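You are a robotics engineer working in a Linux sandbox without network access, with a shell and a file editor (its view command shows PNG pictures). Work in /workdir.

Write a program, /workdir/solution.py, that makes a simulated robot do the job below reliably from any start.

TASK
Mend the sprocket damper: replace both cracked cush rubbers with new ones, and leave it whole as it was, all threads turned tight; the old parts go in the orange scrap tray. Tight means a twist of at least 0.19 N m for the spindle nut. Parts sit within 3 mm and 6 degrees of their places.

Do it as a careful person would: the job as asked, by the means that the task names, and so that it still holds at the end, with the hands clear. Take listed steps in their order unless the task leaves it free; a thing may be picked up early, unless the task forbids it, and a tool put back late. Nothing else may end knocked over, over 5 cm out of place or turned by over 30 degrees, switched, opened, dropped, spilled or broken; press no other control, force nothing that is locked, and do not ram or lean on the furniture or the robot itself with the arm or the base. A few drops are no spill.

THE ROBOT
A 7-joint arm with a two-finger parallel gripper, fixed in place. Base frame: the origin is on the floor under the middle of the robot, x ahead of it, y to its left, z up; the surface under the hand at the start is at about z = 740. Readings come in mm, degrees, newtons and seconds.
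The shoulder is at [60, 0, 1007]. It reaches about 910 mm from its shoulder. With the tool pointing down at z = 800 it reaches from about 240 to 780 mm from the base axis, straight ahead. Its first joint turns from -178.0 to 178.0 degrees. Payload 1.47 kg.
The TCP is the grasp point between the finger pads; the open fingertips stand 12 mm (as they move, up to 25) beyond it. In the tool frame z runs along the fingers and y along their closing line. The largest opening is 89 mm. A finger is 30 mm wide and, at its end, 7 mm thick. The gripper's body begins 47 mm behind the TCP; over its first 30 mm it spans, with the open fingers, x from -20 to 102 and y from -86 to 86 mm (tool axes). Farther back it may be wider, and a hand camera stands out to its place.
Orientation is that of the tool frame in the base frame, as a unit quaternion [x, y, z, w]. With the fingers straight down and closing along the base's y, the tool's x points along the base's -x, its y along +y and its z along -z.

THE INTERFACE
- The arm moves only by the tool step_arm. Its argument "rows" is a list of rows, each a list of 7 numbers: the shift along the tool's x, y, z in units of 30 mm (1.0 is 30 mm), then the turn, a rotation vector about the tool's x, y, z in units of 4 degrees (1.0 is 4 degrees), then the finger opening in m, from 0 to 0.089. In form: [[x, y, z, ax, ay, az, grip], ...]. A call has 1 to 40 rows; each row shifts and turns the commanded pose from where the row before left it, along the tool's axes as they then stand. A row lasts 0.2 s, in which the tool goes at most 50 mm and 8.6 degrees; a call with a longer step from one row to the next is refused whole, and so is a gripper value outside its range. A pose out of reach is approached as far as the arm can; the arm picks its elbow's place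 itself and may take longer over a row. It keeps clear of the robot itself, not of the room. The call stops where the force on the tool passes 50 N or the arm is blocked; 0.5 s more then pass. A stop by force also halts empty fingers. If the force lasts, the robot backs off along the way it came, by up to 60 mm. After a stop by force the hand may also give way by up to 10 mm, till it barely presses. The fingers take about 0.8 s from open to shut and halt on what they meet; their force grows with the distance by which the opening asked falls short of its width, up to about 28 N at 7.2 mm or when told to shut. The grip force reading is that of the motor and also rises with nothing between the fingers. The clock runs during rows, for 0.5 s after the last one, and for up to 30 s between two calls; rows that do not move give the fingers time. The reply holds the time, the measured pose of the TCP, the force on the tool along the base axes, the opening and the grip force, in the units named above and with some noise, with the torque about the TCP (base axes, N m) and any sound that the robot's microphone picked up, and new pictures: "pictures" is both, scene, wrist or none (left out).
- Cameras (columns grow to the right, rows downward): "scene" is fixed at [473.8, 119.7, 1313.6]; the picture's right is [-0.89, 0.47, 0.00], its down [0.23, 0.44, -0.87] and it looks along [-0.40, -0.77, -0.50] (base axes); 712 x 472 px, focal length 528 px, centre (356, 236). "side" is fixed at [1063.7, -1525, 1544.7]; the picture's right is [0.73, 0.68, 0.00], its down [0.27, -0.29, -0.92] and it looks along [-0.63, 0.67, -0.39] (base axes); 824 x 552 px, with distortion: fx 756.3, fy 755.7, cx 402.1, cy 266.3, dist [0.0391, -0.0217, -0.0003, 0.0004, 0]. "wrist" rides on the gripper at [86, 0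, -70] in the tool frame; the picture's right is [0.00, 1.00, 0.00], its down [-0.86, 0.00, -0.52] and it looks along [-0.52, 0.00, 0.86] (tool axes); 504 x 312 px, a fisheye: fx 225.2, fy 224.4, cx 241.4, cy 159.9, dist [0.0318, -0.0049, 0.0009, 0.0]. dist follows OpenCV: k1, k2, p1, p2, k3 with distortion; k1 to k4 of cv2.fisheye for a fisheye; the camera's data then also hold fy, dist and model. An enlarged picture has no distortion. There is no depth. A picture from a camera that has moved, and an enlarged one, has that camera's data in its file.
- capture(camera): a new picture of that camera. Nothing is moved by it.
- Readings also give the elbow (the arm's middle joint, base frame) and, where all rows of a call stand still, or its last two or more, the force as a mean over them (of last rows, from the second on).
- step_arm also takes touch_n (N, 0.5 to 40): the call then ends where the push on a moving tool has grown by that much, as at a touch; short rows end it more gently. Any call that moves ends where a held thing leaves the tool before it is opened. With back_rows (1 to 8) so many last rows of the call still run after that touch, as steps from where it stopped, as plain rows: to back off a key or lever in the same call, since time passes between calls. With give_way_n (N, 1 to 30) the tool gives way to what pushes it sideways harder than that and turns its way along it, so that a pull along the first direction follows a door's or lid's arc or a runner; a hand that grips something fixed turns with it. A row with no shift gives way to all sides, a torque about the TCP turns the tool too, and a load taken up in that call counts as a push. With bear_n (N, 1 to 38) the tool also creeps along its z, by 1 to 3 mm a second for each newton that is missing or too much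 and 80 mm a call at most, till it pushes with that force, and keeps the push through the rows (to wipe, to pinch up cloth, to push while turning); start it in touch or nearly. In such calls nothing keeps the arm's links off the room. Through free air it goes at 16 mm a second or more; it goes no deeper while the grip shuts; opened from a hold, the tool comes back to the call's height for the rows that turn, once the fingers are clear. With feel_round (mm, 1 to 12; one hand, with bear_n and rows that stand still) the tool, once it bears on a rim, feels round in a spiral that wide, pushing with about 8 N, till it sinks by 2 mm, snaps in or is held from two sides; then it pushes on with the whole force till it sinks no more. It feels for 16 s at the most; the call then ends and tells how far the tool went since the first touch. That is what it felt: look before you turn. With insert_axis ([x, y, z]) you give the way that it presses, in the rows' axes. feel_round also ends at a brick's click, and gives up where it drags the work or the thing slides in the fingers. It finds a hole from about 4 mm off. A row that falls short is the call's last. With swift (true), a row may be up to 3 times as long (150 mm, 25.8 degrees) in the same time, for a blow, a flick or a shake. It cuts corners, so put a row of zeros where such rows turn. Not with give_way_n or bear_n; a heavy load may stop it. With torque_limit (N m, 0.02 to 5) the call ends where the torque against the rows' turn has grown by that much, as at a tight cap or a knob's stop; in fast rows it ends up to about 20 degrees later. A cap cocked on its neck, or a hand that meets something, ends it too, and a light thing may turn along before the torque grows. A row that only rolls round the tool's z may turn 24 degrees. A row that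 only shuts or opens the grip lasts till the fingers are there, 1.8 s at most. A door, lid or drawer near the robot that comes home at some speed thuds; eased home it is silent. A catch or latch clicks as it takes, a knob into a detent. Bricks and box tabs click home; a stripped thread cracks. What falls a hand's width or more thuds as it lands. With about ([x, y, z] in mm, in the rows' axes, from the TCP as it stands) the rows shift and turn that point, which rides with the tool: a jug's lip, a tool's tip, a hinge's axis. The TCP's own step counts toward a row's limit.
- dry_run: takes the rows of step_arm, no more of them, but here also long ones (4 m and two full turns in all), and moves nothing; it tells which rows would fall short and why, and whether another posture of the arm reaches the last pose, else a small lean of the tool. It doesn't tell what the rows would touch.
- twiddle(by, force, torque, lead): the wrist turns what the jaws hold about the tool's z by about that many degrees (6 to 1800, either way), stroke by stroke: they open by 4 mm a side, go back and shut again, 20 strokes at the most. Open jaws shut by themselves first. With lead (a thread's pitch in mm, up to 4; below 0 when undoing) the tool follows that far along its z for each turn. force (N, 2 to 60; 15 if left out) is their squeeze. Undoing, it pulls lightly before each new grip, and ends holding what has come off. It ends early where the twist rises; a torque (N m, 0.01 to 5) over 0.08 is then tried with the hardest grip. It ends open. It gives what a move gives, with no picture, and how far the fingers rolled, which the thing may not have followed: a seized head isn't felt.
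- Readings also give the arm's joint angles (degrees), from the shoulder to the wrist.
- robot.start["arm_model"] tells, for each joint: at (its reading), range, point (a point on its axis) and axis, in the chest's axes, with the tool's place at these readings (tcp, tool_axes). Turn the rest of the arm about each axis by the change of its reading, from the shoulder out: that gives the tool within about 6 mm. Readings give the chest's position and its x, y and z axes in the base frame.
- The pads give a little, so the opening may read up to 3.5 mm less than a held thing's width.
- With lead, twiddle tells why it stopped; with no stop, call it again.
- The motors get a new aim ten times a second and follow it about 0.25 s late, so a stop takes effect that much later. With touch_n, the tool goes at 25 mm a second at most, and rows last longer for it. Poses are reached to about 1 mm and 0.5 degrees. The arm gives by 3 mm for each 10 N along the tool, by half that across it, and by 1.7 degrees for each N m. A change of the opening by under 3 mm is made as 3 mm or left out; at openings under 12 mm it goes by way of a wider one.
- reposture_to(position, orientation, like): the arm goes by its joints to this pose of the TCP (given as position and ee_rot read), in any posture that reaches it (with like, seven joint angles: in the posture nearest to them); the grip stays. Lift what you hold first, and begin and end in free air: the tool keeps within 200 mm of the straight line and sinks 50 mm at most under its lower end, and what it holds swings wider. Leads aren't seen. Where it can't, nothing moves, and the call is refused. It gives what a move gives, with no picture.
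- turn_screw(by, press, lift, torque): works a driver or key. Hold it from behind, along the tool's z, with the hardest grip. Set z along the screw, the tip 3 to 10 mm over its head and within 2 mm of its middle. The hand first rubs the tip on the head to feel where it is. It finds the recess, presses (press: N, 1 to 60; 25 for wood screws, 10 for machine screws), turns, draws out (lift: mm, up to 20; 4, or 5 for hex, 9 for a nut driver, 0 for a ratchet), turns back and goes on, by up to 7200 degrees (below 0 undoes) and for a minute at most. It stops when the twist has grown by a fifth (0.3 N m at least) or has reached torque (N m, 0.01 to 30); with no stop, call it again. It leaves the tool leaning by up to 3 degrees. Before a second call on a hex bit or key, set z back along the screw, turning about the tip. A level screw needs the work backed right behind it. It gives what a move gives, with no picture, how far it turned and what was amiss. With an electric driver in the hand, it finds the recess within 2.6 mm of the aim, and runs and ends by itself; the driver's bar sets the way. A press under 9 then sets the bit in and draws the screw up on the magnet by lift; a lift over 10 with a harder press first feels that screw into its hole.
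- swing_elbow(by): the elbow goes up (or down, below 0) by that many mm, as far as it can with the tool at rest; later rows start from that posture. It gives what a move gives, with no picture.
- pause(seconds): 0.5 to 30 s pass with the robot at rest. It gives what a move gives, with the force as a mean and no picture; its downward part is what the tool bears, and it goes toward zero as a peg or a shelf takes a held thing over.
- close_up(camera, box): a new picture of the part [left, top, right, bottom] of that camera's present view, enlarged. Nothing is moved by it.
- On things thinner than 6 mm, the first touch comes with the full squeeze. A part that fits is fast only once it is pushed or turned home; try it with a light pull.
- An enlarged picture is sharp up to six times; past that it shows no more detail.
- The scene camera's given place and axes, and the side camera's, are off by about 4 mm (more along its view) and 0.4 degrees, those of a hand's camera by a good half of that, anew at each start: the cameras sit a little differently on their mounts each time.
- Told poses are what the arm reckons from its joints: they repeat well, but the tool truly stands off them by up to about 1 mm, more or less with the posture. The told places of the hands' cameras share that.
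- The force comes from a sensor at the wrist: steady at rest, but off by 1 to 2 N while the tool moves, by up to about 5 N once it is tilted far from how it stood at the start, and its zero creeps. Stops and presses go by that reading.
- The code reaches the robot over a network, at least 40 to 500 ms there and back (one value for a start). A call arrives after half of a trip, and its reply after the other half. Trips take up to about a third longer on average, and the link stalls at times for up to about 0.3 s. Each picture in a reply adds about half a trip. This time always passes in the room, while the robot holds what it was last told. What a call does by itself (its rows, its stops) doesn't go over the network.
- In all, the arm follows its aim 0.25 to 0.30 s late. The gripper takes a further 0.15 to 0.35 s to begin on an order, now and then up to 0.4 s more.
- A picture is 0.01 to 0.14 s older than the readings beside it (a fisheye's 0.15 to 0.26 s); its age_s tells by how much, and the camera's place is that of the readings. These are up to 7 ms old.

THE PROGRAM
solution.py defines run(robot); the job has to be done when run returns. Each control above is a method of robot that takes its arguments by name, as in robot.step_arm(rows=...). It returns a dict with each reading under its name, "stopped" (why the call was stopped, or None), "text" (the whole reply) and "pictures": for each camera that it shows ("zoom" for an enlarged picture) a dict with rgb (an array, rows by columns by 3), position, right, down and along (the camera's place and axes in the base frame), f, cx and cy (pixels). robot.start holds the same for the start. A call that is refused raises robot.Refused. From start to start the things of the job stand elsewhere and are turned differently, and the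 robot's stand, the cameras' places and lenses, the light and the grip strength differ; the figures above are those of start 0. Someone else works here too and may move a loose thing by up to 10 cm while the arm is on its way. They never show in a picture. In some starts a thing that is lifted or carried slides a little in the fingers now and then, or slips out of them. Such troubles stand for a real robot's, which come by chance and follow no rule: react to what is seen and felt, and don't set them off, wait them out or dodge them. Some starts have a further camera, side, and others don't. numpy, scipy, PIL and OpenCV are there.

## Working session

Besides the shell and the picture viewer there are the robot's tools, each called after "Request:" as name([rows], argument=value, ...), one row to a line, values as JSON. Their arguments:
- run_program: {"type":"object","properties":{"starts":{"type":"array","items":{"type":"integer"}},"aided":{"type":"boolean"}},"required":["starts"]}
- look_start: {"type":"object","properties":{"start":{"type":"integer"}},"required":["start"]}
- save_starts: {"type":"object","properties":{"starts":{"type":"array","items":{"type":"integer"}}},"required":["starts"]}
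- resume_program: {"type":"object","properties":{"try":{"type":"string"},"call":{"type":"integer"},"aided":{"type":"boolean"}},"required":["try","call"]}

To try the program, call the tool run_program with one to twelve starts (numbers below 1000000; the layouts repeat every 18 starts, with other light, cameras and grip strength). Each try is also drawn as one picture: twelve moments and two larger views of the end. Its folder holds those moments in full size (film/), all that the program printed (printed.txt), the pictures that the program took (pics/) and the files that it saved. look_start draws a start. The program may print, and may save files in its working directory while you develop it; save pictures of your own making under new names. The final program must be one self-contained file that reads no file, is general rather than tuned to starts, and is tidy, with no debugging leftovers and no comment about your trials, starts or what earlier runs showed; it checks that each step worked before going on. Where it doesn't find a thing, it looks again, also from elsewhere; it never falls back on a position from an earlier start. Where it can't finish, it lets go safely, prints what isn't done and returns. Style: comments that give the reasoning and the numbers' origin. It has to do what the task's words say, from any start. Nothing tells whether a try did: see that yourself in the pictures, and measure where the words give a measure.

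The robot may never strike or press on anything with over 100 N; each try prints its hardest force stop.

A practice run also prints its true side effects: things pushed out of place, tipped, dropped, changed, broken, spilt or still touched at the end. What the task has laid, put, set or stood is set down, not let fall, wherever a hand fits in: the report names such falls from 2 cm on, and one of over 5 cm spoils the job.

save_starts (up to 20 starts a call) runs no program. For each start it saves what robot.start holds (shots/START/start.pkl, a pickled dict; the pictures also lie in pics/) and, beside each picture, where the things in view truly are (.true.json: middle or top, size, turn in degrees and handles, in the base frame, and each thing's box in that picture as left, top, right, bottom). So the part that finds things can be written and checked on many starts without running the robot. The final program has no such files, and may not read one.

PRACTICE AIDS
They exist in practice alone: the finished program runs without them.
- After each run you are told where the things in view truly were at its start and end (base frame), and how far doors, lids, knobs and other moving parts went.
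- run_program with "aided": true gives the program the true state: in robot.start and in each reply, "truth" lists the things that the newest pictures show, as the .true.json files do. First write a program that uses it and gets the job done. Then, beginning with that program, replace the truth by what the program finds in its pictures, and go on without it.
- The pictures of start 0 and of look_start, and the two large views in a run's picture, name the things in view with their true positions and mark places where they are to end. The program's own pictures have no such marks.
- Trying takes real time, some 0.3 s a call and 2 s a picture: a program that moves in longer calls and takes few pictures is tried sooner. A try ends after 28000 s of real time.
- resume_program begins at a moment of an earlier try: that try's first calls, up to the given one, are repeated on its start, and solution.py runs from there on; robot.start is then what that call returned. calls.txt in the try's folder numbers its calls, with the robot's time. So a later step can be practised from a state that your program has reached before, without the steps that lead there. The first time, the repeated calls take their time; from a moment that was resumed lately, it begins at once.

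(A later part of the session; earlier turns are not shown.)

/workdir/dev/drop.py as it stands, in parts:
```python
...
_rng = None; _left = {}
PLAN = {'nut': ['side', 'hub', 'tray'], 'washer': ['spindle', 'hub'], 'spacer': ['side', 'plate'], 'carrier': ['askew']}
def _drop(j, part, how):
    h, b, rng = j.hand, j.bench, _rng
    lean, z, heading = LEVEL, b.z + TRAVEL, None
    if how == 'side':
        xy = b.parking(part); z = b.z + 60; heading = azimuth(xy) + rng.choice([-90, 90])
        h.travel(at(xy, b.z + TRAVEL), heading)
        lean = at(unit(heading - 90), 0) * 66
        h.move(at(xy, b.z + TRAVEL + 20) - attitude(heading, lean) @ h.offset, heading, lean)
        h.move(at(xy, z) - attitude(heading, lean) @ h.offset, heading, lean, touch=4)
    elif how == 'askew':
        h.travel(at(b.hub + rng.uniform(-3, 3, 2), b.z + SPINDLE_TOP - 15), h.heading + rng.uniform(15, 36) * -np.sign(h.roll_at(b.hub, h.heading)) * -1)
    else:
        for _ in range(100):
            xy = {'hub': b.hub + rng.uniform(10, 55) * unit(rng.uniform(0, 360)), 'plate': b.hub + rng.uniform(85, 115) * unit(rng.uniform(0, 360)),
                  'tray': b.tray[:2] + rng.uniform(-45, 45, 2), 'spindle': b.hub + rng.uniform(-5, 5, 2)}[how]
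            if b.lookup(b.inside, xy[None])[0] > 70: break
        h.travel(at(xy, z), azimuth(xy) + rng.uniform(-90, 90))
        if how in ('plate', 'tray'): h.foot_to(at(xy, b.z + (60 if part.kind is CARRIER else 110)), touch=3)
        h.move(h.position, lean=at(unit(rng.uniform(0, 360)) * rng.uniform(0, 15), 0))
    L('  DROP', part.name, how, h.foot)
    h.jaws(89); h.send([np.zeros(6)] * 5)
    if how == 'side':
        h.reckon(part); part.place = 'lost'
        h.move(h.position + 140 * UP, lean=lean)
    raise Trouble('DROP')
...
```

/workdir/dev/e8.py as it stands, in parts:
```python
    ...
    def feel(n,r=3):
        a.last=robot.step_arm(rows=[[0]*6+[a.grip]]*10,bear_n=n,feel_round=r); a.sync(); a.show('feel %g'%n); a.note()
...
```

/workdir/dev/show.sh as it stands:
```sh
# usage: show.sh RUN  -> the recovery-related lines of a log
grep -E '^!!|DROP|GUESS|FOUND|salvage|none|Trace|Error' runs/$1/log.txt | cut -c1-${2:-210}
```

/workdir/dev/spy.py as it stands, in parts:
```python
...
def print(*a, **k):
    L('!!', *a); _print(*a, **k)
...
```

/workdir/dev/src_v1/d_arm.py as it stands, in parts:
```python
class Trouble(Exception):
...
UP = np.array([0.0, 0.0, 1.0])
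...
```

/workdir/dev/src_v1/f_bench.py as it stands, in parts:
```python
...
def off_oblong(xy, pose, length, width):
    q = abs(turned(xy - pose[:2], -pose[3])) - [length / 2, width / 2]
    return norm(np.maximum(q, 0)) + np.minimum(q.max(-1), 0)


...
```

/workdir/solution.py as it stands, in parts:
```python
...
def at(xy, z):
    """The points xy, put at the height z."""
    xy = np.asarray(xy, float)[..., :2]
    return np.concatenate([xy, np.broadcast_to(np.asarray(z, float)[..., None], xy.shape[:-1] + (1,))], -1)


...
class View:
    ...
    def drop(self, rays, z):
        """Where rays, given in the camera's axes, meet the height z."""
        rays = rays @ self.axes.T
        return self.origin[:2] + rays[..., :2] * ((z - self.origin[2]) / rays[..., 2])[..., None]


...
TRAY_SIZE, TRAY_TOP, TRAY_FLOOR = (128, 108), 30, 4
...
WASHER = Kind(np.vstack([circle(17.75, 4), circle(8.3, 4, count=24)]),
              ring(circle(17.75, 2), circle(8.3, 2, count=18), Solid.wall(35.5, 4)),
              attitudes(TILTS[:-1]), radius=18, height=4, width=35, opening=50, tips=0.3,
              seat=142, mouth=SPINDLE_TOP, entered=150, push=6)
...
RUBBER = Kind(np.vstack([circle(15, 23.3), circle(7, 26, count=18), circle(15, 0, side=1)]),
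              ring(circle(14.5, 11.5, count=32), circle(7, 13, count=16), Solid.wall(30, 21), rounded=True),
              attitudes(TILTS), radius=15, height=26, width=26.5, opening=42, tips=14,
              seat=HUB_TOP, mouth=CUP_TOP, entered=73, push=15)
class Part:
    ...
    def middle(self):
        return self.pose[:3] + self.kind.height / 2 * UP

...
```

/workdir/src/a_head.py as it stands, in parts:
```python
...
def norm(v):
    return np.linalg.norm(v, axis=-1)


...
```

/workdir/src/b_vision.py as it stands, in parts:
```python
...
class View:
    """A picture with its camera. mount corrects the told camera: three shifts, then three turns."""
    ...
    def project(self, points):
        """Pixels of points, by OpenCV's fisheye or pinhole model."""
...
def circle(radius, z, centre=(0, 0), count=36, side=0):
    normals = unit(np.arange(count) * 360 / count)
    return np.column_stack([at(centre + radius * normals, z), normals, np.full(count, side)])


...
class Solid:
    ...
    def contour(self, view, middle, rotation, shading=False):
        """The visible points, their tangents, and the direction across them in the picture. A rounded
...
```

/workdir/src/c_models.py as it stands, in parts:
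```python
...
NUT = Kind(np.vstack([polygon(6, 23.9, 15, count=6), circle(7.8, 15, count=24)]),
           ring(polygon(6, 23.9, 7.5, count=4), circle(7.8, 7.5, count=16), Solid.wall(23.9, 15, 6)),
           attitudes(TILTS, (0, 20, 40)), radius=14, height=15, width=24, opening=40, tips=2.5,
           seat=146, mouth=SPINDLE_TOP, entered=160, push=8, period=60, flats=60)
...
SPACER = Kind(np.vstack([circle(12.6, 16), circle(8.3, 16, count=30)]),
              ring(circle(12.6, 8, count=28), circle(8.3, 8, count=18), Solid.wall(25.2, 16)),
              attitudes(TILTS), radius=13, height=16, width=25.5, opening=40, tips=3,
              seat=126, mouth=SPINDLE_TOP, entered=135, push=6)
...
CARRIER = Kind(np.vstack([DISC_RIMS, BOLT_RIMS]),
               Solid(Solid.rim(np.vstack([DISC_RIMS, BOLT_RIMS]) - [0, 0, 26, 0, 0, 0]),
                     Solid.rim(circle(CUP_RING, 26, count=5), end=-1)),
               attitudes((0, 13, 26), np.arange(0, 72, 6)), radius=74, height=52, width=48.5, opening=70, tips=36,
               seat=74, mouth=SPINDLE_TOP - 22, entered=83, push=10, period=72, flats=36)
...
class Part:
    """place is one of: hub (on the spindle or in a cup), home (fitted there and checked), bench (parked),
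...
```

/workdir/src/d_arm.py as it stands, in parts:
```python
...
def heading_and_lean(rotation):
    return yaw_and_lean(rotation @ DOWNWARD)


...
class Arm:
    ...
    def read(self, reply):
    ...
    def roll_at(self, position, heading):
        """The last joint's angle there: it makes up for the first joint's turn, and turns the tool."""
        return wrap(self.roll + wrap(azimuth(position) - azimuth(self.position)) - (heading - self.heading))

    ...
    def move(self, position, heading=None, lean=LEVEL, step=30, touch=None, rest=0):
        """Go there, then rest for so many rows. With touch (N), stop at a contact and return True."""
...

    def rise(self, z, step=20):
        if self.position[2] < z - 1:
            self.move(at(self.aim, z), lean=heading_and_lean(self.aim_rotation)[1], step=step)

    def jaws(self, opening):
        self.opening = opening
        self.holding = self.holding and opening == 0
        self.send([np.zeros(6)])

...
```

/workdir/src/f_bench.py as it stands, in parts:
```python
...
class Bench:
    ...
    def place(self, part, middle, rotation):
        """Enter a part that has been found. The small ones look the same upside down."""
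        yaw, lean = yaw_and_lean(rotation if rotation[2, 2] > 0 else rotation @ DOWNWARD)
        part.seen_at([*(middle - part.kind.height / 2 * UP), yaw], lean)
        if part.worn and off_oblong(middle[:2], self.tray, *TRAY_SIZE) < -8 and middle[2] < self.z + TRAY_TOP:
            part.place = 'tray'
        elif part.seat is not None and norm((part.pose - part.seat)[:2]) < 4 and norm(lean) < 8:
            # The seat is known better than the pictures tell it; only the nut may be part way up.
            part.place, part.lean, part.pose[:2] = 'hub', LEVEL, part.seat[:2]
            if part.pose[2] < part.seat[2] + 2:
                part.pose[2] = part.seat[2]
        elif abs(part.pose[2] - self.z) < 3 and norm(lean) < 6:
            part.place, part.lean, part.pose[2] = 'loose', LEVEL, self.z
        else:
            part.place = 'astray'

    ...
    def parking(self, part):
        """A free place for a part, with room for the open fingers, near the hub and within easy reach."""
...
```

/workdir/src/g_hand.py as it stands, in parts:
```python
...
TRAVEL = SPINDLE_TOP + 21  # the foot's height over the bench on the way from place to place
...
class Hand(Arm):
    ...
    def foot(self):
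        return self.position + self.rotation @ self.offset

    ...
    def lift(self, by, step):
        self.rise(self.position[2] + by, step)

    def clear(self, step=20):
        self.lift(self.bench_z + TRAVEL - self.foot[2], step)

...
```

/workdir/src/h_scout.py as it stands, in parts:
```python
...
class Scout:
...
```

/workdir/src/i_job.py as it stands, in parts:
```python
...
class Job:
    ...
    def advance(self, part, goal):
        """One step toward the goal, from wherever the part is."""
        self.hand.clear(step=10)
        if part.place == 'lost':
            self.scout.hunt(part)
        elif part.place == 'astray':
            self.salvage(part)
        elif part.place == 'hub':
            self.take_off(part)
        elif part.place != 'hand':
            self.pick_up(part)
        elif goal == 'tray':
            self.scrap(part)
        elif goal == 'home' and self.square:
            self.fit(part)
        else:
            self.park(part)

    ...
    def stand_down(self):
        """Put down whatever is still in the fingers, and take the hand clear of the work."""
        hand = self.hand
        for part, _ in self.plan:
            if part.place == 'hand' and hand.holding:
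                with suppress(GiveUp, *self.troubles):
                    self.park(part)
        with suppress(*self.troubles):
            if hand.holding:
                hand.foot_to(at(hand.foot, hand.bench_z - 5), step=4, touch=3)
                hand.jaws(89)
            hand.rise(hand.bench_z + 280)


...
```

View /workdir/runs/026_start12/film.png

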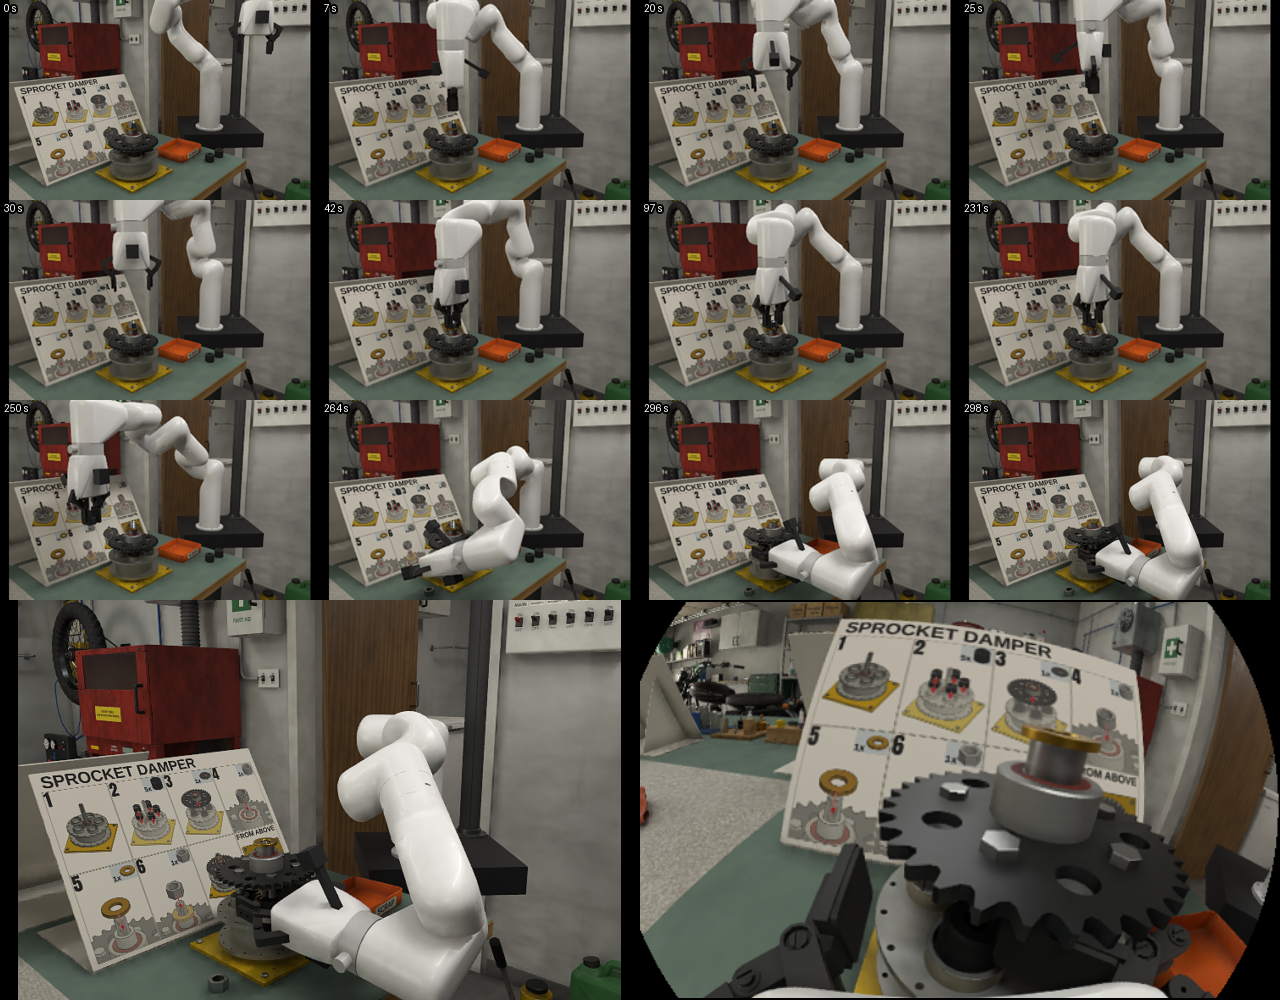

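```bash
cd /workdir; tail -n 42 runs/026_start12/log.txt | cut -c1-210; echo; grep -A7 "> salvage nut #685" runs/026_start8/log.txt | cut -c1-200; grep -A22 "> salvage spacer #442" runs/026_start8/log.txt | cut -c1-170
```

```text
  GRIP gap 23.9 offset [-0.5  0.5 26.9] tilt [-0.  0.  0.]
      #28 t97 twid 0 {'by': -720, 'lead': -1.5, 'torque': 0.6} [491.6, -330.0, 915.6] F [0.4, -0.1, 0.5] gap 37.3 0.1 q7 -51.3 ez 1202  fingers rolled: -720.0 | strokes: 5
      #29 t163 twid 0 {'by': -720, 'lead': -1.5, 'torque': 0.6} [491.8, -329.5, 918.6] F [0.6, 0.3, 0.1] gap 36.4 0.1 q7 -50.2 ez 1205  fingers rolled: -720.0 | strokes: 6
      #30 t231 twid 0 {'by': -720, 'lead': -1.5, 'torque': 0.6} [491.6, -329.4, 920.6] F [0.4, 0.6, -0.3] gap 36.4 0.0 q7 -50.8 ez 1206  fingers rolled: -720.0 | strokes: 6
      #31 t239 twid 0 {'by': -720, 'lead': -1.5, 'torque': 0.6} [491.8, -329.5, 925.7] F [0.7, 0.3, -0.5] gap 23.9 28.0 q7 -154.5 ez 1157 it has come off its thread and is still held fingers rolled: -110.0 | st
      #32 t242 step 11  [491.5, -329.1, 955.6] F [0.6, 0.0, -0.6] gap 23.9 27.7 q7 -155.6 ez 1167  
      #33 t250 step 36  [583.6, -429.9, 954.5] F [0.7, 0.1, -0.9] gap 23.9 27.6 q7 102.0 ez 1156  
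      #34 t251 step 2  [583.6, -429.7, 954.1] F [0.5, 0.0, -0.6] gap 23.9 28.1 q7 101.9 ez 1156  
      #35 t254 step 9  [599.4, -411.3, 959.4] F [1.3, -0.4, -1.2] gap 23.9 28.3 q7 120.6 ez 1105  
      #36 t261 step 5 {'touch_n': 4} [599.7, -411.2, 811.7] F [1.6, -0.3, -1.4] gap 23.9 27.5 q7 131.4 ez 1036  
  DROP nut side [ 586.2 -431.5  800.3]
      #37 t263 step 1  [599.5, -411.4, 812.0] F [1.5, -0.3, -1.0] gap 88.7 0.0 q7 131.4 ez 1036  
      #38 t264 step 5  [599.5, -411.4, 812.0] F [1.7, -0.1, -0.8] gap 88.7 0.1 q7 131.4 ez 1036  
      #39 t266 step 5  [592.8, -403.7, 820.5] F [4.6, 0.1, -4.2] gap 88.0 0.0 q7 129.1 ez 1024 row 4: the force on the tool passed its limit at 63 N (the r stops so far: 1, the hardest at 63 N
!! nut: stopped in row 4: the force on the tool passed its limit at 63 N (the readings are from after the stop); the commanded pose is now the measured one
      #40 t268 step 12  [588.8, -402.3, 823.2] F [12.8, -10.1, -6.5] gap 86.0 0.0 q7 127.8 ez 1008 row 7: the force on the tool passed its limit at 62 N (the r stops so far: 2, the hardest at 63 N
!! nut: stopped in row 7: the force on the tool passed its limit at 62 N (the readings are from after the stop); the commanded pose is now the measured one
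      #41 t270 step 12  [587.2, -400.4, 822.4] F [9.8, -2.6, -6.5] gap 83.5 0.1 q7 127.3 ez 1006 row 5: the force on the tool passed its limit at 56 N (the r stops so far: 3, the hardest at 63 N
!! nut: stopped in row 5: the force on the tool passed its limit at 56 N (the readings are from after the stop); the commanded pose is now the measured one
      #42 t272 step 12  [586.2, -398.5, 823.2] F [3.2, -1.3, -4.6] gap 82.1 0.0 q7 126.0 ez 996 row 6: the force on the tool passed its limit at 65 N (the r stops so far: 4, the hardest at 65 N
!! nut: stopped in row 6: the force on the tool passed its limit at 65 N (the readings are from after the stop); the commanded pose is now the measured one
      #43 t274 step 12  [585.0, -400.6, 825.1] F [15.5, -12.3, -7.8] gap 86.4 0.0 q7 124.9 ez 981 row 6: the force on the tool passed its limit at 58 N (the r stops so far: 5, the hardest at 65 N
!! nut: stopped in row 6: the force on the tool passed its limit at 58 N (the readings are from after the stop); the commanded pose is now the measured one
      #44 t276 step 12  [582.4, -398.2, 827.2] F [25.2, -17.1, -9.7] gap 85.1 0.0 q7 125.2 ez 975 row 5: the force on the tool passed its limit at 63 N (the r stops so far: 6, the hardest at 65 N
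!! nut: stopped in row 5: the force on the tool passed its limit at 63 N (the readings are from after the stop); the commanded pose is now the measured one
      #45 t278 step 11  [579.4, -394.6, 828.4] F [6.9, -2.6, -6.6] gap 88.0 0.1 q7 127.2 ez 981 row 5: the force on the tool passed its limit at 62 N (the r stops so far: 7, the hardest at 65 N
!! nut: stopped in row 5: the force on the tool passed its limit at 62 N (the readings are from after the stop); the commanded pose is now the measured one
      #46 t280 step 11  [576.8, -391.0, 829.9] F [33.8, -20.1, -8.5] gap 83.2 0.0 q7 124.5 ez 967 row 6: the force on the tool passed its limit at 58 N (the r stops so far: 8, the hardest at 65 N
!! nut: stopped in row 6: the force on the tool passed its limit at 58 N (the readings are from after the stop); the commanded pose is now the measured one
      #47 t284 step 11  [569.5, -379.1, 833.2] F [74.2, -38.9, -18.8] gap 61.2 0.1 q7 125.9 ez 956 row 3: the force on the tool passed its limit at 87 N (the r stops so far: 9, the hardest at 87 N
!! nut: stopped in row 3: the force on the tool passed its limit at 87 N (the readings are from after the stop); the commanded pose is now the measured one
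      #48 t287 step 10  [567.7, -373.5, 841.1] F [18.1, -5.3, -8.3] gap 86.0 0.1 q7 125.9 ez 976 row 10: the arm was blocked (hand on something outside); the stops so far: 10, the hardest at 87 N
!! nut: stopped in row 10: the arm was blocked (hand on something outside); the commanded pose is now the measured one
      #49 t289 step 10  [566.1, -365.1, 845.7] F [13.3, -0.8, -4.4] gap 85.1 0.1 q7 127.2 ez 977 row 7: the force on the tool passed its limit at 56 N (the r stops so far: 11, the hardest at 87 N
!! nut: stopped in row 7: the force on the tool passed its limit at 56 N (the readings are from after the stop); the commanded pose is now the measured one
      #50 t292 step 9  [559.8, -352.7, 844.3] F [15.2, -0.7, -8.3] gap 83.5 0.1 q7 124.8 ez 981 row 9: the arm was blocked (hand on something outside); the  stops so far: 12, the hardest at 87 N
!! nut: stopped in row 9: the arm was blocked (hand on something outside); the commanded pose is now the measured one
      #51 t296 step 9  [553.7, -340.2, 847.8] F [18.4, -2.7, -3.9] gap 82.4 0.0 q7 123.1 ez 986 row 9: the arm was blocked (hand on something outside); the  stops so far: 13, the hardest at 87 N
!! nut: stopped in row 9: the arm was blocked (hand on something outside); the commanded pose is now the measured one
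!! Not done: the nut could not be brought to its place. the new rubber is not fitted; the new rubber is not fitted; the carrier is not fitted; the spacer is not fitted; the washer is not fitted; the nut is not 
> stand_down #51 t296
      #52 t298 step 9  [545.8, -326.1, 844.2] F [16.0, 5.6, -6.1] gap 82.4 0.1 q7 121.5 ez 1000 row 7: the arm was blocked (hand on something outside); the  stops so far: 14, the hardest at 87 N

> salvage nut #685 t1584
      #686 t1592 step 31  [417.2, 286.3, 964.1] F [-0.8, -0.8, 0.1] gap 40.0 0.1 q7 -123.3 ez 1296  
      #687 t1599 step 33 {'touch_n': 4} [417.1, 286.3, 799.3] F [-0.6, -0.5, 0.1] gap 40.0 0.1 q7 -127.6 ez 1270  
      #688 t1600 step 2  [417.2, 286.2, 799.7] F [-0.4, -0.6, 0.0] gap 40.0 0.0 q7 -127.6 ez 1270  
      #689 t1602 step 2  [417.4, 286.4, 800.8] F [-0.7, -0.4, 0.0] gap 40.0 0.1 q7 -127.5 ez 1269  
      #690 t1604 step 18 {'touch_n': 2} [415.3, 287.9, 792.3] F [-0.9, -1.0, 0.7] gap 40.0 0.1 q7 -127.5 ez 1268 row 7: TOUCH now lies on the row's line, as far along as the 
!! nut: the fingers did not come down beside it
      #691 t1608 step 17  [414.6, 288.0, 954.3] F [-0.4, -0.6, -0.3] gap 40.0 0.2 q7 -123.3 ez 1296  
> salvage spacer #442 t1087
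      #443 t1090 step 11  [297.5, 180.5, 964.5] F [-0.4, -0.7, 0.2] gap 40.0 0.1 q7 -95.9 ez 1281  
      #444 t1098 step 34 {'touch_n': 4} [297.0, 179.1, 796.5] F [-0.8, -0.6, 0.4] gap 40.0 0.0 q7 -126.4 ez 1303  
      #445 t1099 step 2  [296.9, 179.2, 796.7] F [-0.6, -0.5, 0.5] gap 40.0 0.2 q7 -126.3 ez 1303  
      #446 t1100 step 2  [297.3, 180.5, 794.6] F [-0.6, -0.9, 0.2] gap 40.0 0.1 q7 -126.9 ez 1302  
      #447 t1104 step 18 {'touch_n': 2} [288.6, 193.0, 771.7] F [-0.8, -0.7, 0.4] gap 40.0 0.1 q7 -132.8 ez 1298 row 16: TOUCH now lies on the row's line, as far along as
      #448 t1106 step 1  [288.7, 193.0, 771.7] F [-0.6, -0.8, 0.1] gap 25.5 25.6 q7 -132.8 ez 1298  
  GRIP gap 25.5 offset [ 6.1 -0.3 33.1] tilt [ -0. -32.   0.]
      #449 t1108 step 5  [288.5, 192.4, 791.3] F [-0.7, -0.9, -0.2] gap 25.5 26.2 q7 -126.3 ez 1302  
      #450 t1112 step 17  [288.1, 193.3, 952.1] F [-0.7, -0.8, -0.2] gap 25.5 25.9 q7 -95.9 ez 1283  
> park spacer #450 t1112
  HEAD 175 room 18 [320.  604.5 740.1]
      #451 t1116 step 17  [307.7, 606.1, 959.8] F [-0.5, -0.1, 0.4] gap 25.5 26.3 q7 -82.1 ez 1221  
      #452 t1119 step 9  [307.3, 606.1, 811.4] F [-0.5, -0.2, -0.4] gap 25.5 25.4 q7 -71.6 ez 1181  
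      #453 t1121 step 8 {'touch_n': 3} [307.0, 606.6, 775.2] F [-0.5, -0.5, -0.1] gap 25.5 26.1 q7 -69.3 ez 1165  
      #454 t1123 step 10 {'touch_n': 2} [307.1, 606.3, 775.2] F [-0.5, -0.4, 0.8] gap 25.5 25.8 q7 -69.2 ez 1165 row 3: TOUCH now lies on the row's line, as far along as 
      #455 t1124 step 1  [307.1, 606.4, 775.2] F [-0.6, -0.3, 0.3] gap 39.5 0.1 q7 -69.3 ez 1165  
      #456 t1126 step 4  [307.0, 606.1, 796.3] F [-0.5, -0.2, 0.2] gap 39.5 0.0 q7 -70.6 ez 1174  
      #457 t1128 step 5  [319.4, 604.8, 843.0] F [-0.2, -0.4, 0.2] gap 39.5 0.1 q7 -99.1 ez 1172  
  SIGHT spacer scores 0.87 0.08 [314.2 605.5 740.1   0. ] None
      #459 t1131 step 12  [318.6, 605.1, 955.6] F [-0.4, -0.3, -0.1] gap 39.5 0.1 q7 -100.8 ez 1189  
> pick_up spacer #459 t1131
  HEAD 180 room 24 [314.2 605.5 740.1]
```

```bash
cd /workdir; python - <<'EOF'
p='/workdir/src/d_arm.py'; s=open(p).read()
old=s[s.index("    def rise(self"):s.index("    def jaws(self")]
new='''    def rise(self, z, step=20, touch=None):
        lean = heading_and_lean(self.aim_rotation)[1]
        if self.position[2] < z - 1 and self.move(at(self.aim, z), lean=lean, step=step, touch=touch):
            raise Trouble('the hand is caught under something')

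'''
s=s.replace(old,new); open(p,'w').write(s)
p='/workdir/src/g_hand.py'; s=open(p).read()
s=s.replace('''    def clear(self, step=20):
        self.lift(self.bench_z + TRAVEL - self.foot[2], step)''','''    def clear(self, step=20, touch=None):
        self.rise(self.position[2] + self.bench_z + TRAVEL - self.foot[2], step, touch)''')
open(p,'w').write(s)
p='/workdir/src/i_job.py'; s=open(p).read()
s=s.replace('''        """One step toward the goal, from wherever the part is."""
        self.hand.clear(step=10)
''','''        """One step toward the goal, from wherever the part is. After a setback the hand rises by feel."""
        self.hand.clear(step=10, touch=20 if self.setbacks else None)
''')
s=s.replace("hand.rise(hand.bench_z + 280)","hand.rise(hand.bench_z + 280, touch=20)")
open(p,'w').write(s)
p='/workdir/src/f_bench.py'; s=open(p).read()
s=s.replace('''        if part.worn and off_oblong(middle[:2], self.tray, *TRAY_SIZE) < -8 and middle[2] < self.z + TRAY_TOP:
            part.place = 'tray'
''','''        if off_oblong(middle[:2], self.tray, *TRAY_SIZE) < -8 and middle[2] < self.z + TRAY_TOP:
            part.place = 'tray' if part.worn else 'astray'
''')
open(p,'w').write(s)
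p='/workdir/dev/drop.py'; s=open(p).read()
s=s.replace("xy = b.parking(part); z = b.z + 60;","b.blocked.append((b.hub, 135)); xy = b.parking(part); b.blocked.pop(); z = b.z + 60;")
s=s.replace("h.heading + rng.uniform(15, 36) * -np.sign(h.roll_at(b.hub, h.heading)) * -1)","part.seat[3] - h.twist + rng.uniform(25, 36) * np.sign(h.roll_at(b.hub, h.heading)))")
s=s.replace("h.move(h.position + 140 * UP, lean=lean)","h.move(h.position + 140 * UP, lean=lean, touch=10)")
s=s.replace("PLAN = {'nut': ['side', 'hub', 'tray'], 'washer': ['spindle', 'hub'], 'spacer': ['side', 'plate'], 'carrier': ['askew']}","PLAN = {'nut': ['hub', 'spindle'], 'washer': ['spindle', 'plate'], 'spacer': ['spindle'], 'carrier': ['askew', 'plate']}")
s+='''
_take = Job.take_off; _once = set()
def _take2(j, part):
    if part.kind is RUBBER and 'r' not in _once or part.kind is WASHER and 'w' not in _once:
        _once.add('r' if part.kind is RUBBER else 'w'); raise Trouble('PRETEND')
    _take(j, part)
Job.take_off = _take2
'''
open(p,'w').write(s)
EOF
cat src/*.py dev/spy.py dev/drop.py > solution.py; python -m py_compile solution.py
```

```text
(no output)
```

Request:
run_program(starts=[12,3], aided=true)

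```text
start 12: the program ran to its end; ended at 1114 s after 342 calls; force stops 0; side effects: none; picture: runs/027_start12/film.png
truly, at the start (base frame, mm): black cush rubber middle [388.0, -40.0, 753.0], turned 107.0 degrees; black cush rubber middle [535.0, -322.0, 819.0], turned 135.0 degrees; black cush rubber middle [423.0, -80.0, 753.0], turned -134.0 degrees; black cush rubber middle [452.0, -309.0, 819.0], turned 135.0 degrees; sprocket carrier middle [492.0, -329.0, 840.0], turned 135.0 degrees; wheel spacer middle [492.0, -329.0, 874.0], turned 135.0 degrees; spindle washer middle [492.0, -329.0, 884.0], turned 135.0 degrees; spindle nut middle [492.0, -329.0, 893.0], turned 135.0 degrees; cracked cush rubber middle [511.0, -368.0, 819.0], turned 135.0 degrees; cracked cush rubber middle [498.0, -285.0, 819.0], turned 135.0 degrees; w scrap top [356.0, -173.0, 744.0], turned 140.0 degrees; orange scrap tray middle [356.0, -173.0, 755.0], turned 140.0 degrees
truly, at the end (base frame, mm): black cush rubber middle [460.0, -360.0, 819.0], turned 135.0 degrees; black cush rubber middle [388.0, -40.0, 753.0], turned 107.0 degrees; black cush rubber middle [535.0, -322.0, 819.0], turned 135.0 degrees; black cush rubber middle [423.0, -80.0, 753.0], turned -134.0 degrees; black cush rubber middle [452.0, -309.0, 819.0], turned 135.0 degrees; sprocket carrier middle [586.0, -364.0, 793.0], turned -123.0 degrees; wheel spacer middle [612.0, -304.0, 748.0], turned -134.0 degrees; spindle washer middle [644.0, -288.0, 742.0], turned -31.0 degrees; spindle nut middle [538.0, -423.0, 747.0], turned 109.0 degrees; cracked cush rubber middle [511.0, -368.0, 819.0], turned 135.0 degrees; cracked cush rubber middle [498.0, -285.0, 819.0], turned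 135.0 degrees; w scrap top [356.0, -173.0, 744.0], turned 140.0 degrees; sprocket damper leaflet middle [349.0, -487.0, 873.0], turned 135.0 degrees; orange scrap tray middle [356.0, -173.0, 755.0], turned 140.0 degrees
nut: DROP
washer: PRETEND
washer: DROP
spacer: DROP
carrier: DROP
carrier: it slipped out of the fingers
carrier: DROP
Not done: the carrier was not found. the new rubber is not fitted; the new rubber is not fitted; the carrier is not fitted; the spacer is not fitted; the washer is not fitted; the nut is not fitted

start 3: the program ran to its end; ended at 729 s after 259 calls; force stops 0; side effects: none; picture: runs/027_start3/film.png
truly, at the start (base frame, mm): black cush rubber middle [408.0, -61.0, 753.0], turned -42.0 degrees; black cush rubber middle [535.0, -322.0, 819.0], turned 135.0 degrees; black cush rubber middle [492.0, -157.0, 753.0], turned -136.0 degrees; black cush rubber middle [452.0, -309.0, 819.0], turned 135.0 degrees; sprocket carrier middle [492.0, -329.0, 840.0], turned 135.0 degrees; wheel spacer middle [492.0, -329.0, 874.0], turned 135.0 degrees; spindle washer middle [492.0, -329.0, 884.0], turned 135.0 degrees; spindle nut middle [492.0, -329.0, 893.0], turned 135.0 degrees; cracked cush rubber middle [511.0, -368.0, 819.0], turned 135.0 degrees; cracked cush rubber middle [498.0, -285.0, 819.0], turned 135.0 degrees; w scrap top [350.0, -186.0, 744.0], turned 138.0 degrees; orange scrap tray middle [350.0, -186.0, 755.0], turned 138.0 degrees
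truly, at the end (base frame, mm): 
nut: DROP
washer: PRETEND
washer: DROP
spacer: DROP
Not done: the spacer was not found. the new rubber is not fitted; the new rubber is not fitted; the carrier is not fitted; the spacer is not fitted; the washer is not fitted; the nut is not fitted
```

```bash
cd /workdir; sh dev/show.sh 027_start12 220; echo; sh dev/show.sh 027_start3 220
```

```text
  DROP nut hub [ 452.9 -331.2  928.9]
!! nut: DROP
  GUESS nut stand [ 453.3 -331.1] 0.81 [ 453.2 -333.7  852. ] t0 | 0.34 [ 454.5 -330.6  856.8] t14 | 0.31 [ 369.6 -388.4  756.2] t75 | 0.28 [ 406.4 -306.8  765.2] t87 ('true', [453.0, -333.0, 852.0], 0)
  FOUND nut score 0.81 astray [ 453.1 -333.5  852.5] tilt 1 ('true', [453.0, -333.0, 852.0], 0, 'err', array([ 0.1, -0.5,  0.5]))
> salvage nut #55 t291
!! washer: PRETEND
  GUESS washer stand [ 491.5 -329.5] 0.48 [ 491.7 -329.7  884. ] t0 | 0.48 [ 491.7 -329.7  884. ] t0 | 0.35 [ 413.9 -222.5  765.3] t67 | 0.33 [ 405.2 -232.7  763.5] t66 ('true', [492.0, -329.0, 884.0], 0)
  FOUND washer score 0.47 hub [ 491.4 -329.5  884.3] tilt 0 ('true', [492.0, -329.0, 884.0], 0, 'err', array([-0.6, -0.5,  0.3]))
  DROP washer spindle [ 495.8 -336.8  928.9]
!! washer: DROP
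  GUESS washer stand [ 495.8 -336.6] 0.68 [ 508.8 -373.   846.9] t2 | 0.38 [ 583.3 -429.9  752.1] t26 | 0.36 [ 512.4 -436.7  758.5] t76 | 0.35 [ 584.4 -429.2  751.1] t7 ('true', [509.0, -372.0, 847.0], 180)
  FOUND washer score 0.64 astray [ 508.7 -373.2  847.1] tilt 0 ('true', [509.0, -372.0, 847.0], 180, 'err', array([-0.3, -1.2,  0.1]))
> salvage washer #122 t426
  DROP spacer spindle [ 488.5 -321.5  929.1]
!! spacer: DROP
  GUESS spacer stand [ 488.7 -321.3] 0.72 [ 471.8 -272.7  852.6] t1 | 0.28 [ 491.  -319.1  879.2] t16 | 0.24 [ 493.1 -314.7  879. ] t23 | 0.24 [ 522.7 -221.8  765.4] t40 ('true', [471.0, -272.0, 853.0], 180)
  FOUND spacer score 0.59 astray [ 471.4 -272.4  853.2] tilt 1 ('true', [471.0, -272.0, 853.0], 180, 'err', array([ 0.4, -0.4,  0.2]))
> salvage spacer #169 t530
  DROP carrier askew [ 490.6 -328.2  892.8]
!! carrier: DROP
  GUESS carrier stand [ 491.1 -327. ] 0.69 [ 491.8 -329.2  840.4] t0 | 0.35 [ 491.5 -330.6  834.9] t2 | 0.34 [ 491.3 -328.9  835.7] t2 | 0.23 [ 491.8 -328.5  841.2] t11 ('true', [492.0, -328.0, 840.0], 0)
  FOUND carrier score 0.68 hub [ 491.6 -329.5  840.1] tilt 0 ('true', [492.0, -328.0, 840.0], 0, 'err', array([-0.4, -1.5,  0.1]))
!! carrier: it slipped out of the fingers
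  GUESS carrier stand [ 491.6 -330.4] 0.69 [ 491.8 -329.7  840.6] t0 | 0.43 [ 490.9 -330.9  840.2] t6 | 0.39 [ 492.1 -329.3  837.4] t1 | 0.37 [ 491.4 -331.4  834.5] t2 ('true', [492.0, -329.0, 840.0], 0)
  FOUND carrier score 0.71 hub [ 491.8 -329.5  840.2] tilt 0 ('true', [492.0, -329.0, 840.0], 0, 'err', array([-0.2, -0.5,  0.2]))
  DROP carrier plate [ 580.9 -376.5  808.1]
!! carrier: DROP
  GUESS carrier stand [ 580.4 -375.6] 0.21 [ 584.5 -361.7  780.2] t25 | 0.21 [ 588.7 -364.8  791.5] t26 | 0.17 [ 613.3 -363.6  797.4] t25 | 0.16 [ 598.5 -366.5  774.7] t4 ('true', [586.0, -364.0, 793.0], 48)
  GUESS carrier stand [ 710.4 -375.6] 0.21 [ 608.6 -367.9  773. ] t12 | 0.20 [ 601.3 -367.8  783.9] t16 | 0.18 [ 614.7 -368.2  789.6] t14 | 0.12 [ 639.3 -354.3  775.6] t11 ('true', [586.0, -364.0, 793.0], 48)
  GUESS carrier stand [ 645.4 -263. ] 0.16 [ 583.7 -367.2  780.5] t26 | 0.14 [ 588.6 -366.1  785.9] t14 | 0.11 [ 554.7 -247.6  782.4] t27 | 0.11 [ 617.1 -376.1  797.3] t24 ('true', [586.0, -364.0, 793.0], 48)
  GUESS carrier stand [ 515.4 -263. ] 0.15 [ 445.9 -307.   847.9] t26 | 0.12 [ 514.5 -298.2  849.4] t27 | 0.11 [ 590.5 -366.6  781.9] t12 | 0.11 [ 589.7 -366.5  783.1] t11 ('true', [586.0, -364.0, 793.0], 48)
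  GUESS carrier stand [ 450.4 -375.6] 0.13 [ 484.8 -337.7  855.7] t26 | 0.13 [ 472.7 -375.7  841.8] t13 | 0.11 [ 517.7 -345.9  847. ] t27 | 0.11 [ 473.3 -343.2  841.7] t13 ('true', [586.0, -364.0, 793.0], 48)
  GUESS carrier stand [ 515.4 -488.2] 0.13 [ 578.6 -368.6  789.8] t25 | 0.11 [ 520.4 -454.   781.9] t24 | 0.11 [ 587.9 -367.   784.4] t15 | 0.10 [ 503.6 -550.   783.8] t27 ('true', [586.0, -364.0, 793.0], 48)
  GUESS carrier stand [ 513.1 -124.5] 0.11 [ 532.2 -214.6  782.5] t27 | 0.10 [ 490.1 -190.5  776.8] t14 | 0.09 [432.4 -55.3 774.8] t13 | 0.09 [ 458.1 -220.7  782.2] t28 ('true', [586.0, -364.0, 793.0], 48)
  GUESS carrier stand [ 396.6 -191.8] 0.12 [ 440.2 -228.6  782.7] t26 | 0.12 [ 439.8 -230.   789.6] t28 | 0.12 [ 440.3 -229.1  782.1] t26 | 0.11 [ 387.4 -114.1  774.4] t13 ('true', [586.0, -364.0, 793.0], 48)
  GUESS carrier stand [ 329.3 -308.3] 0.13 [ 382.9 -247.7  788.4] t24 | 0.11 [ 255.6 -332.8  779.6] t24 | 0.11 [ 420.  -249.5  791.5] t27 | 0.11 [ 380.7 -250.8  783.5] t25 ('true', [586.0, -364.0, 793.0], 48)
!! Not done: the carrier was not found. the new rubber is not fitted; the new rubber is not fitted; the carrier is not fitted; the spacer is not fitted; the washer is not fitted; the nut is not fitted

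  DROP nut hub [ 499.9 -300.1  927.3]
!! nut: DROP
  GUESS nut stand [ 499.8 -300.7] 0.83 [ 504.3 -277.2  851.6] t0 | 0.29 [ 428.6 -203.1  752.7] t63 | 0.29 [ 413.3 -297.7  760.7] t88 | 0.27 [ 501.5 -434.4  761.8] t86 ('true', [504.0, -277.0, 852.0], 180)
  FOUND nut score 0.83 astray [ 504.4 -277.2  852.2] tilt 0 ('true', [504.0, -277.0, 852.0], 180, 'err', array([ 0.4, -0.2,  0.2]))
> salvage nut #55 t300
!! washer: PRETEND
  GUESS washer stand [ 492.  -328.7] 0.44 [ 492.1 -328.7  883.1] t1 | 0.44 [ 492.1 -328.7  883.1] t1 | 0.30 [ 592.5 -420.7  748.5] t1 | 0.26 [ 592.  -419.8  748.7] t24 None
  FOUND washer score 0.47 hub [ 492.2 -328.8  883.9] tilt 1 None
  DROP washer spindle [ 492.6 -322.9  928. ]
!! washer: DROP
  GUESS washer stand [ 492.6 -323.3] 0.74 [ 513.9 -274.4  846.1] t0 | 0.33 [ 410.2 -226.5  765. ] t72 | 0.32 [ 402.4 -239.6  765. ] t68 | 0.31 [ 592.6 -420.6  749.9] t5 None
  FOUND washer score 0.66 astray [ 514.  -274.3  846.6] tilt 1 None
> salvage washer #121 t435
  DROP spacer spindle [ 491.1 -331.4  928.7]
!! spacer: DROP
  GUESS spacer stand [ 491.1 -331.4] 0.27 [ 504.8 -248.2  753.2] t21 | 0.23 [ 590.5 -417.8  763.1] t76 | 0.23 [ 492.7 -338.   877.5] t23 | 0.21 [ 492.7 -338.8  876.9] t27 None
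  GUESS spacer stand [ 621.1 -331.4] 0.25 [ 587.7 -419.2  765.3] t18 | 0.23 [ 531.  -259.8  758.7] t12 | 0.21 [ 469.5 -430.3  763.4] t33 | 0.20 [ 596.8 -326.6  760.7] t76 None
  GUESS spacer stand [ 556.1 -218.8] 0.29 [ 451.  -128.8  751.8] t45 | 0.21 [ 497.4 -154.5  774.7] t4 | 0.21 [ 489.9 -222.   754.1] t75 | 0.20 [ 491.1 -222.7  761.3] t64 None
  GUESS spacer stand [ 426.1 -218.8] 0.28 [ 443.1 -130.7  751.4] t51 | 0.25 [ 490.2 -153.9  779.5] t17 | 0.21 [ 362.6 -252.6  759. ] t42 | 0.18 [ 362.3 -255.3  753. ] t13 None
  GUESS spacer stand [ 361.1 -331.4] 0.22 [ 359.8 -253.5  757.3] t59 | 0.21 [ 417.5 -185.6  757. ] t47 | 0.20 [ 385.4 -322.6  762.2] t19 | 0.20 [ 485.2 -416.3  763.4] t20 None
  GUESS spacer stand [ 426.1 -444. ] 0.24 [ 487.4 -429.1  755.1] t77 | 0.22 [ 393.3 -333.9  755.3] t52 | 0.22 [ 578.2 -421.8  759.8] t29 | 0.18 [ 315.9 -498.1  753.9] t23 None
  GUESS spacer stand [ 556.1 -444. ] 0.25 [ 594.8 -425.3  765.6] t23 | 0.25 [ 588.2 -422.6  763.1] t47 | 0.22 [ 486.9 -492.6  751.9] t27 | 0.22 [ 536.8 -529.1  754.1] t51 None
  GUESS spacer stand [ 742.2 -264.1] 0.18 [ 801.9 -312.8  751.8] t19 | 0.18 [ 766.5 -162.   755.7] t73 | 0.17 [ 670.5 -187.   755.3] t76 | 0.16 [ 820.9 -330.3  752.6] t22 None
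  GUESS spacer stand [558.4 -80.3] 0.30 [ 448.4 -118.8  751.4] t32 | 0.29 [ 452.1 -120.9  754.9] t39 | 0.25 [ 492.6 -158.   779.4] t16 | 0.24 [ 446.9 -121.8  751. ] t48 None
  GUESS spacer stand [423.8 -80.3] 0.28 [ 439.9 -121.1  753.1] t48 | 0.27 [ 341.5 -117.8  756. ] t21 | 0.27 [ 495.7 -155.7  780. ] t15 | 0.25 [408.4 -56.8 779.6] t20 None
  GUESS spacer stand [ 307.2 -147.6] 0.28 [403.2 -60.2 778.9] t15 | 0.26 [ 434.3 -126.1  755.1] t24 | 0.26 [ 344.1 -118.3  759.2] t47 | 0.22 [ 282.3 -184.3  757.4] t47 None
  GUESS spacer stand [ 239.9 -264.1] 0.27 [ 285.2 -178.1  755. ] t20 | 0.27 [ 261.9 -330.2  752.4] t27 | 0.25 [ 205.1 -298.5  750. ] t7 | 0.25 [ 282.8 -179.8  758. ] t22 None
!! Not done: the spacer was not found. the new rubber is not fitted; the new rubber is not fitted; the carrier is not fitted; the spacer is not fitted; the washer is not fitted; the nut is not fitted
```

View /workdir/runs/027_start12/film.png

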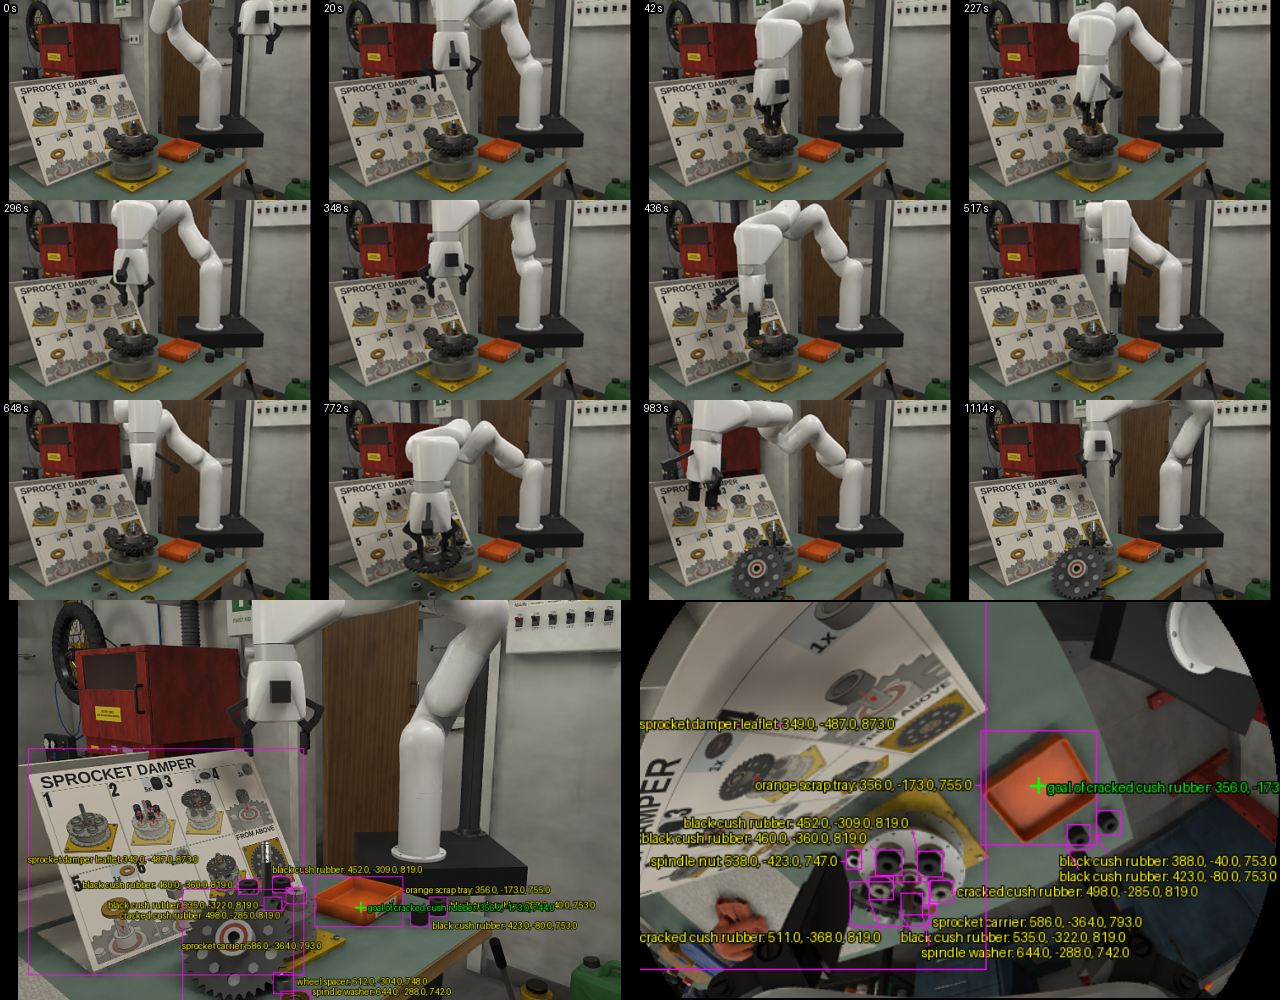

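```bash
cd /workdir; cat > dev/lib.py <<'EOF'
import glob,pickle,sys,time,json,os
for _f in sorted(glob.glob('/workdir/src/*.py')): exec(compile(open(_f).read(),_f,'exec'))
np.set_printoptions(precision=2,suppress=True,linewidth=170)
def tr(r,name): return [t for t in r['truth'] if name in t['name']]
def save(im,f='/workdir/pics/m.png'): cv2.imwrite(f,np.clip(im,0,255).astype(np.uint8)[...,::-1])
def tile(ims,cols):
    H=max(i.shape[0] for i in ims); W=max(i.shape[1] for i in ims)
    ims=[np.pad(i,((0,H-i.shape[0]),(0,W-i.shape[1]),(0,0))) for i in ims]
    ims+= [ims[0]*0]*(-len(ims)%cols)
    return np.vstack([np.hstack(ims[k:k+cols]) for k in range(0,len(ims),cols)])
def data(run):
    D=pickle.load(open(f'/workdir/runs/{run}/data.pkl','rb'))
    for d in D:
        for p in d['pics']: p['rgb']=cv2.imdecode(p['rgb'],1)
    return D
K={'nut':NUT,'washer':WASHER,'spacer':SPACER,'carrier':CARRIER,'new rubber':RUBBER,'cracked rubber':RUBBER,'sound rubber':RUBBER}
def bench_of(d):
    b=Bench.__new__(Bench); e=d['bench']; b.plate,b.hub,b.tray=e['plate'],e['hub'],e['tray']; b.z=b.plate[2]; b.parts=[]; b.blocked=[]
    for name,pose,place,seat,me in e['parts']:
        p=Part(name,K[name],pose,place); p.seat=seat; b.parts.append(p)
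        if me: part=p
    s=Scout.__new__(Scout); s.bench=b
    return s,part,[View(p,d['mount']) for p in d['pics']]
def draw(v,kind,m,r,size=45):
    p,_,_=kind.solid.contour(v,m,r); c=v.project(m); s=norm(v.project(m+[size/2,0,0])-c)*2
    sc=240/s; M=np.array([[sc,0,120-sc*c[0]],[0,sc,120-sc*c[1]]]); im=cv2.warpAffine(v.rgb,M,(240,240),flags=cv2.INTER_CUBIC)
    for u in v.project(p): cv2.circle(im,tuple(np.round((u-c)*sc+120).astype(int).tolist()),1,(255,0,0),-1)
    return im
EOF
python - <<'EOF'
exec(open('/workdir/dev/lib.py').read())
D=[d for d in data('027_start3') if d['name']=='spacer']
print([p['rgb'].shape for p in D[0]['pics']])
save(tile([cv2.resize(p['rgb'],(440,440)) for d in D[:2] for p in d['pics']],3))
EOF
grep -A4 "DROP spacer" runs/027_start3/log.txt | cut -c1-200
```

```text
[(504, 504, 3), (504, 504, 3), (504, 504, 3)]
  DROP spacer spindle [ 491.1 -331.4  928.7]
      #149 t502 step 1  [490.8, -333.5, 956.9] F [-0.3, 0.2, 0.2] gap 88.3 0.0 q7 -64.8 ez 1263  
      #150 t504 step 5  [490.8, -333.5, 956.9] F [-0.5, 0.2, -0.1] gap 88.3 0.1 q7 -64.8 ez 1263  
!! spacer: DROP
> hunt spacer #150 t504
```

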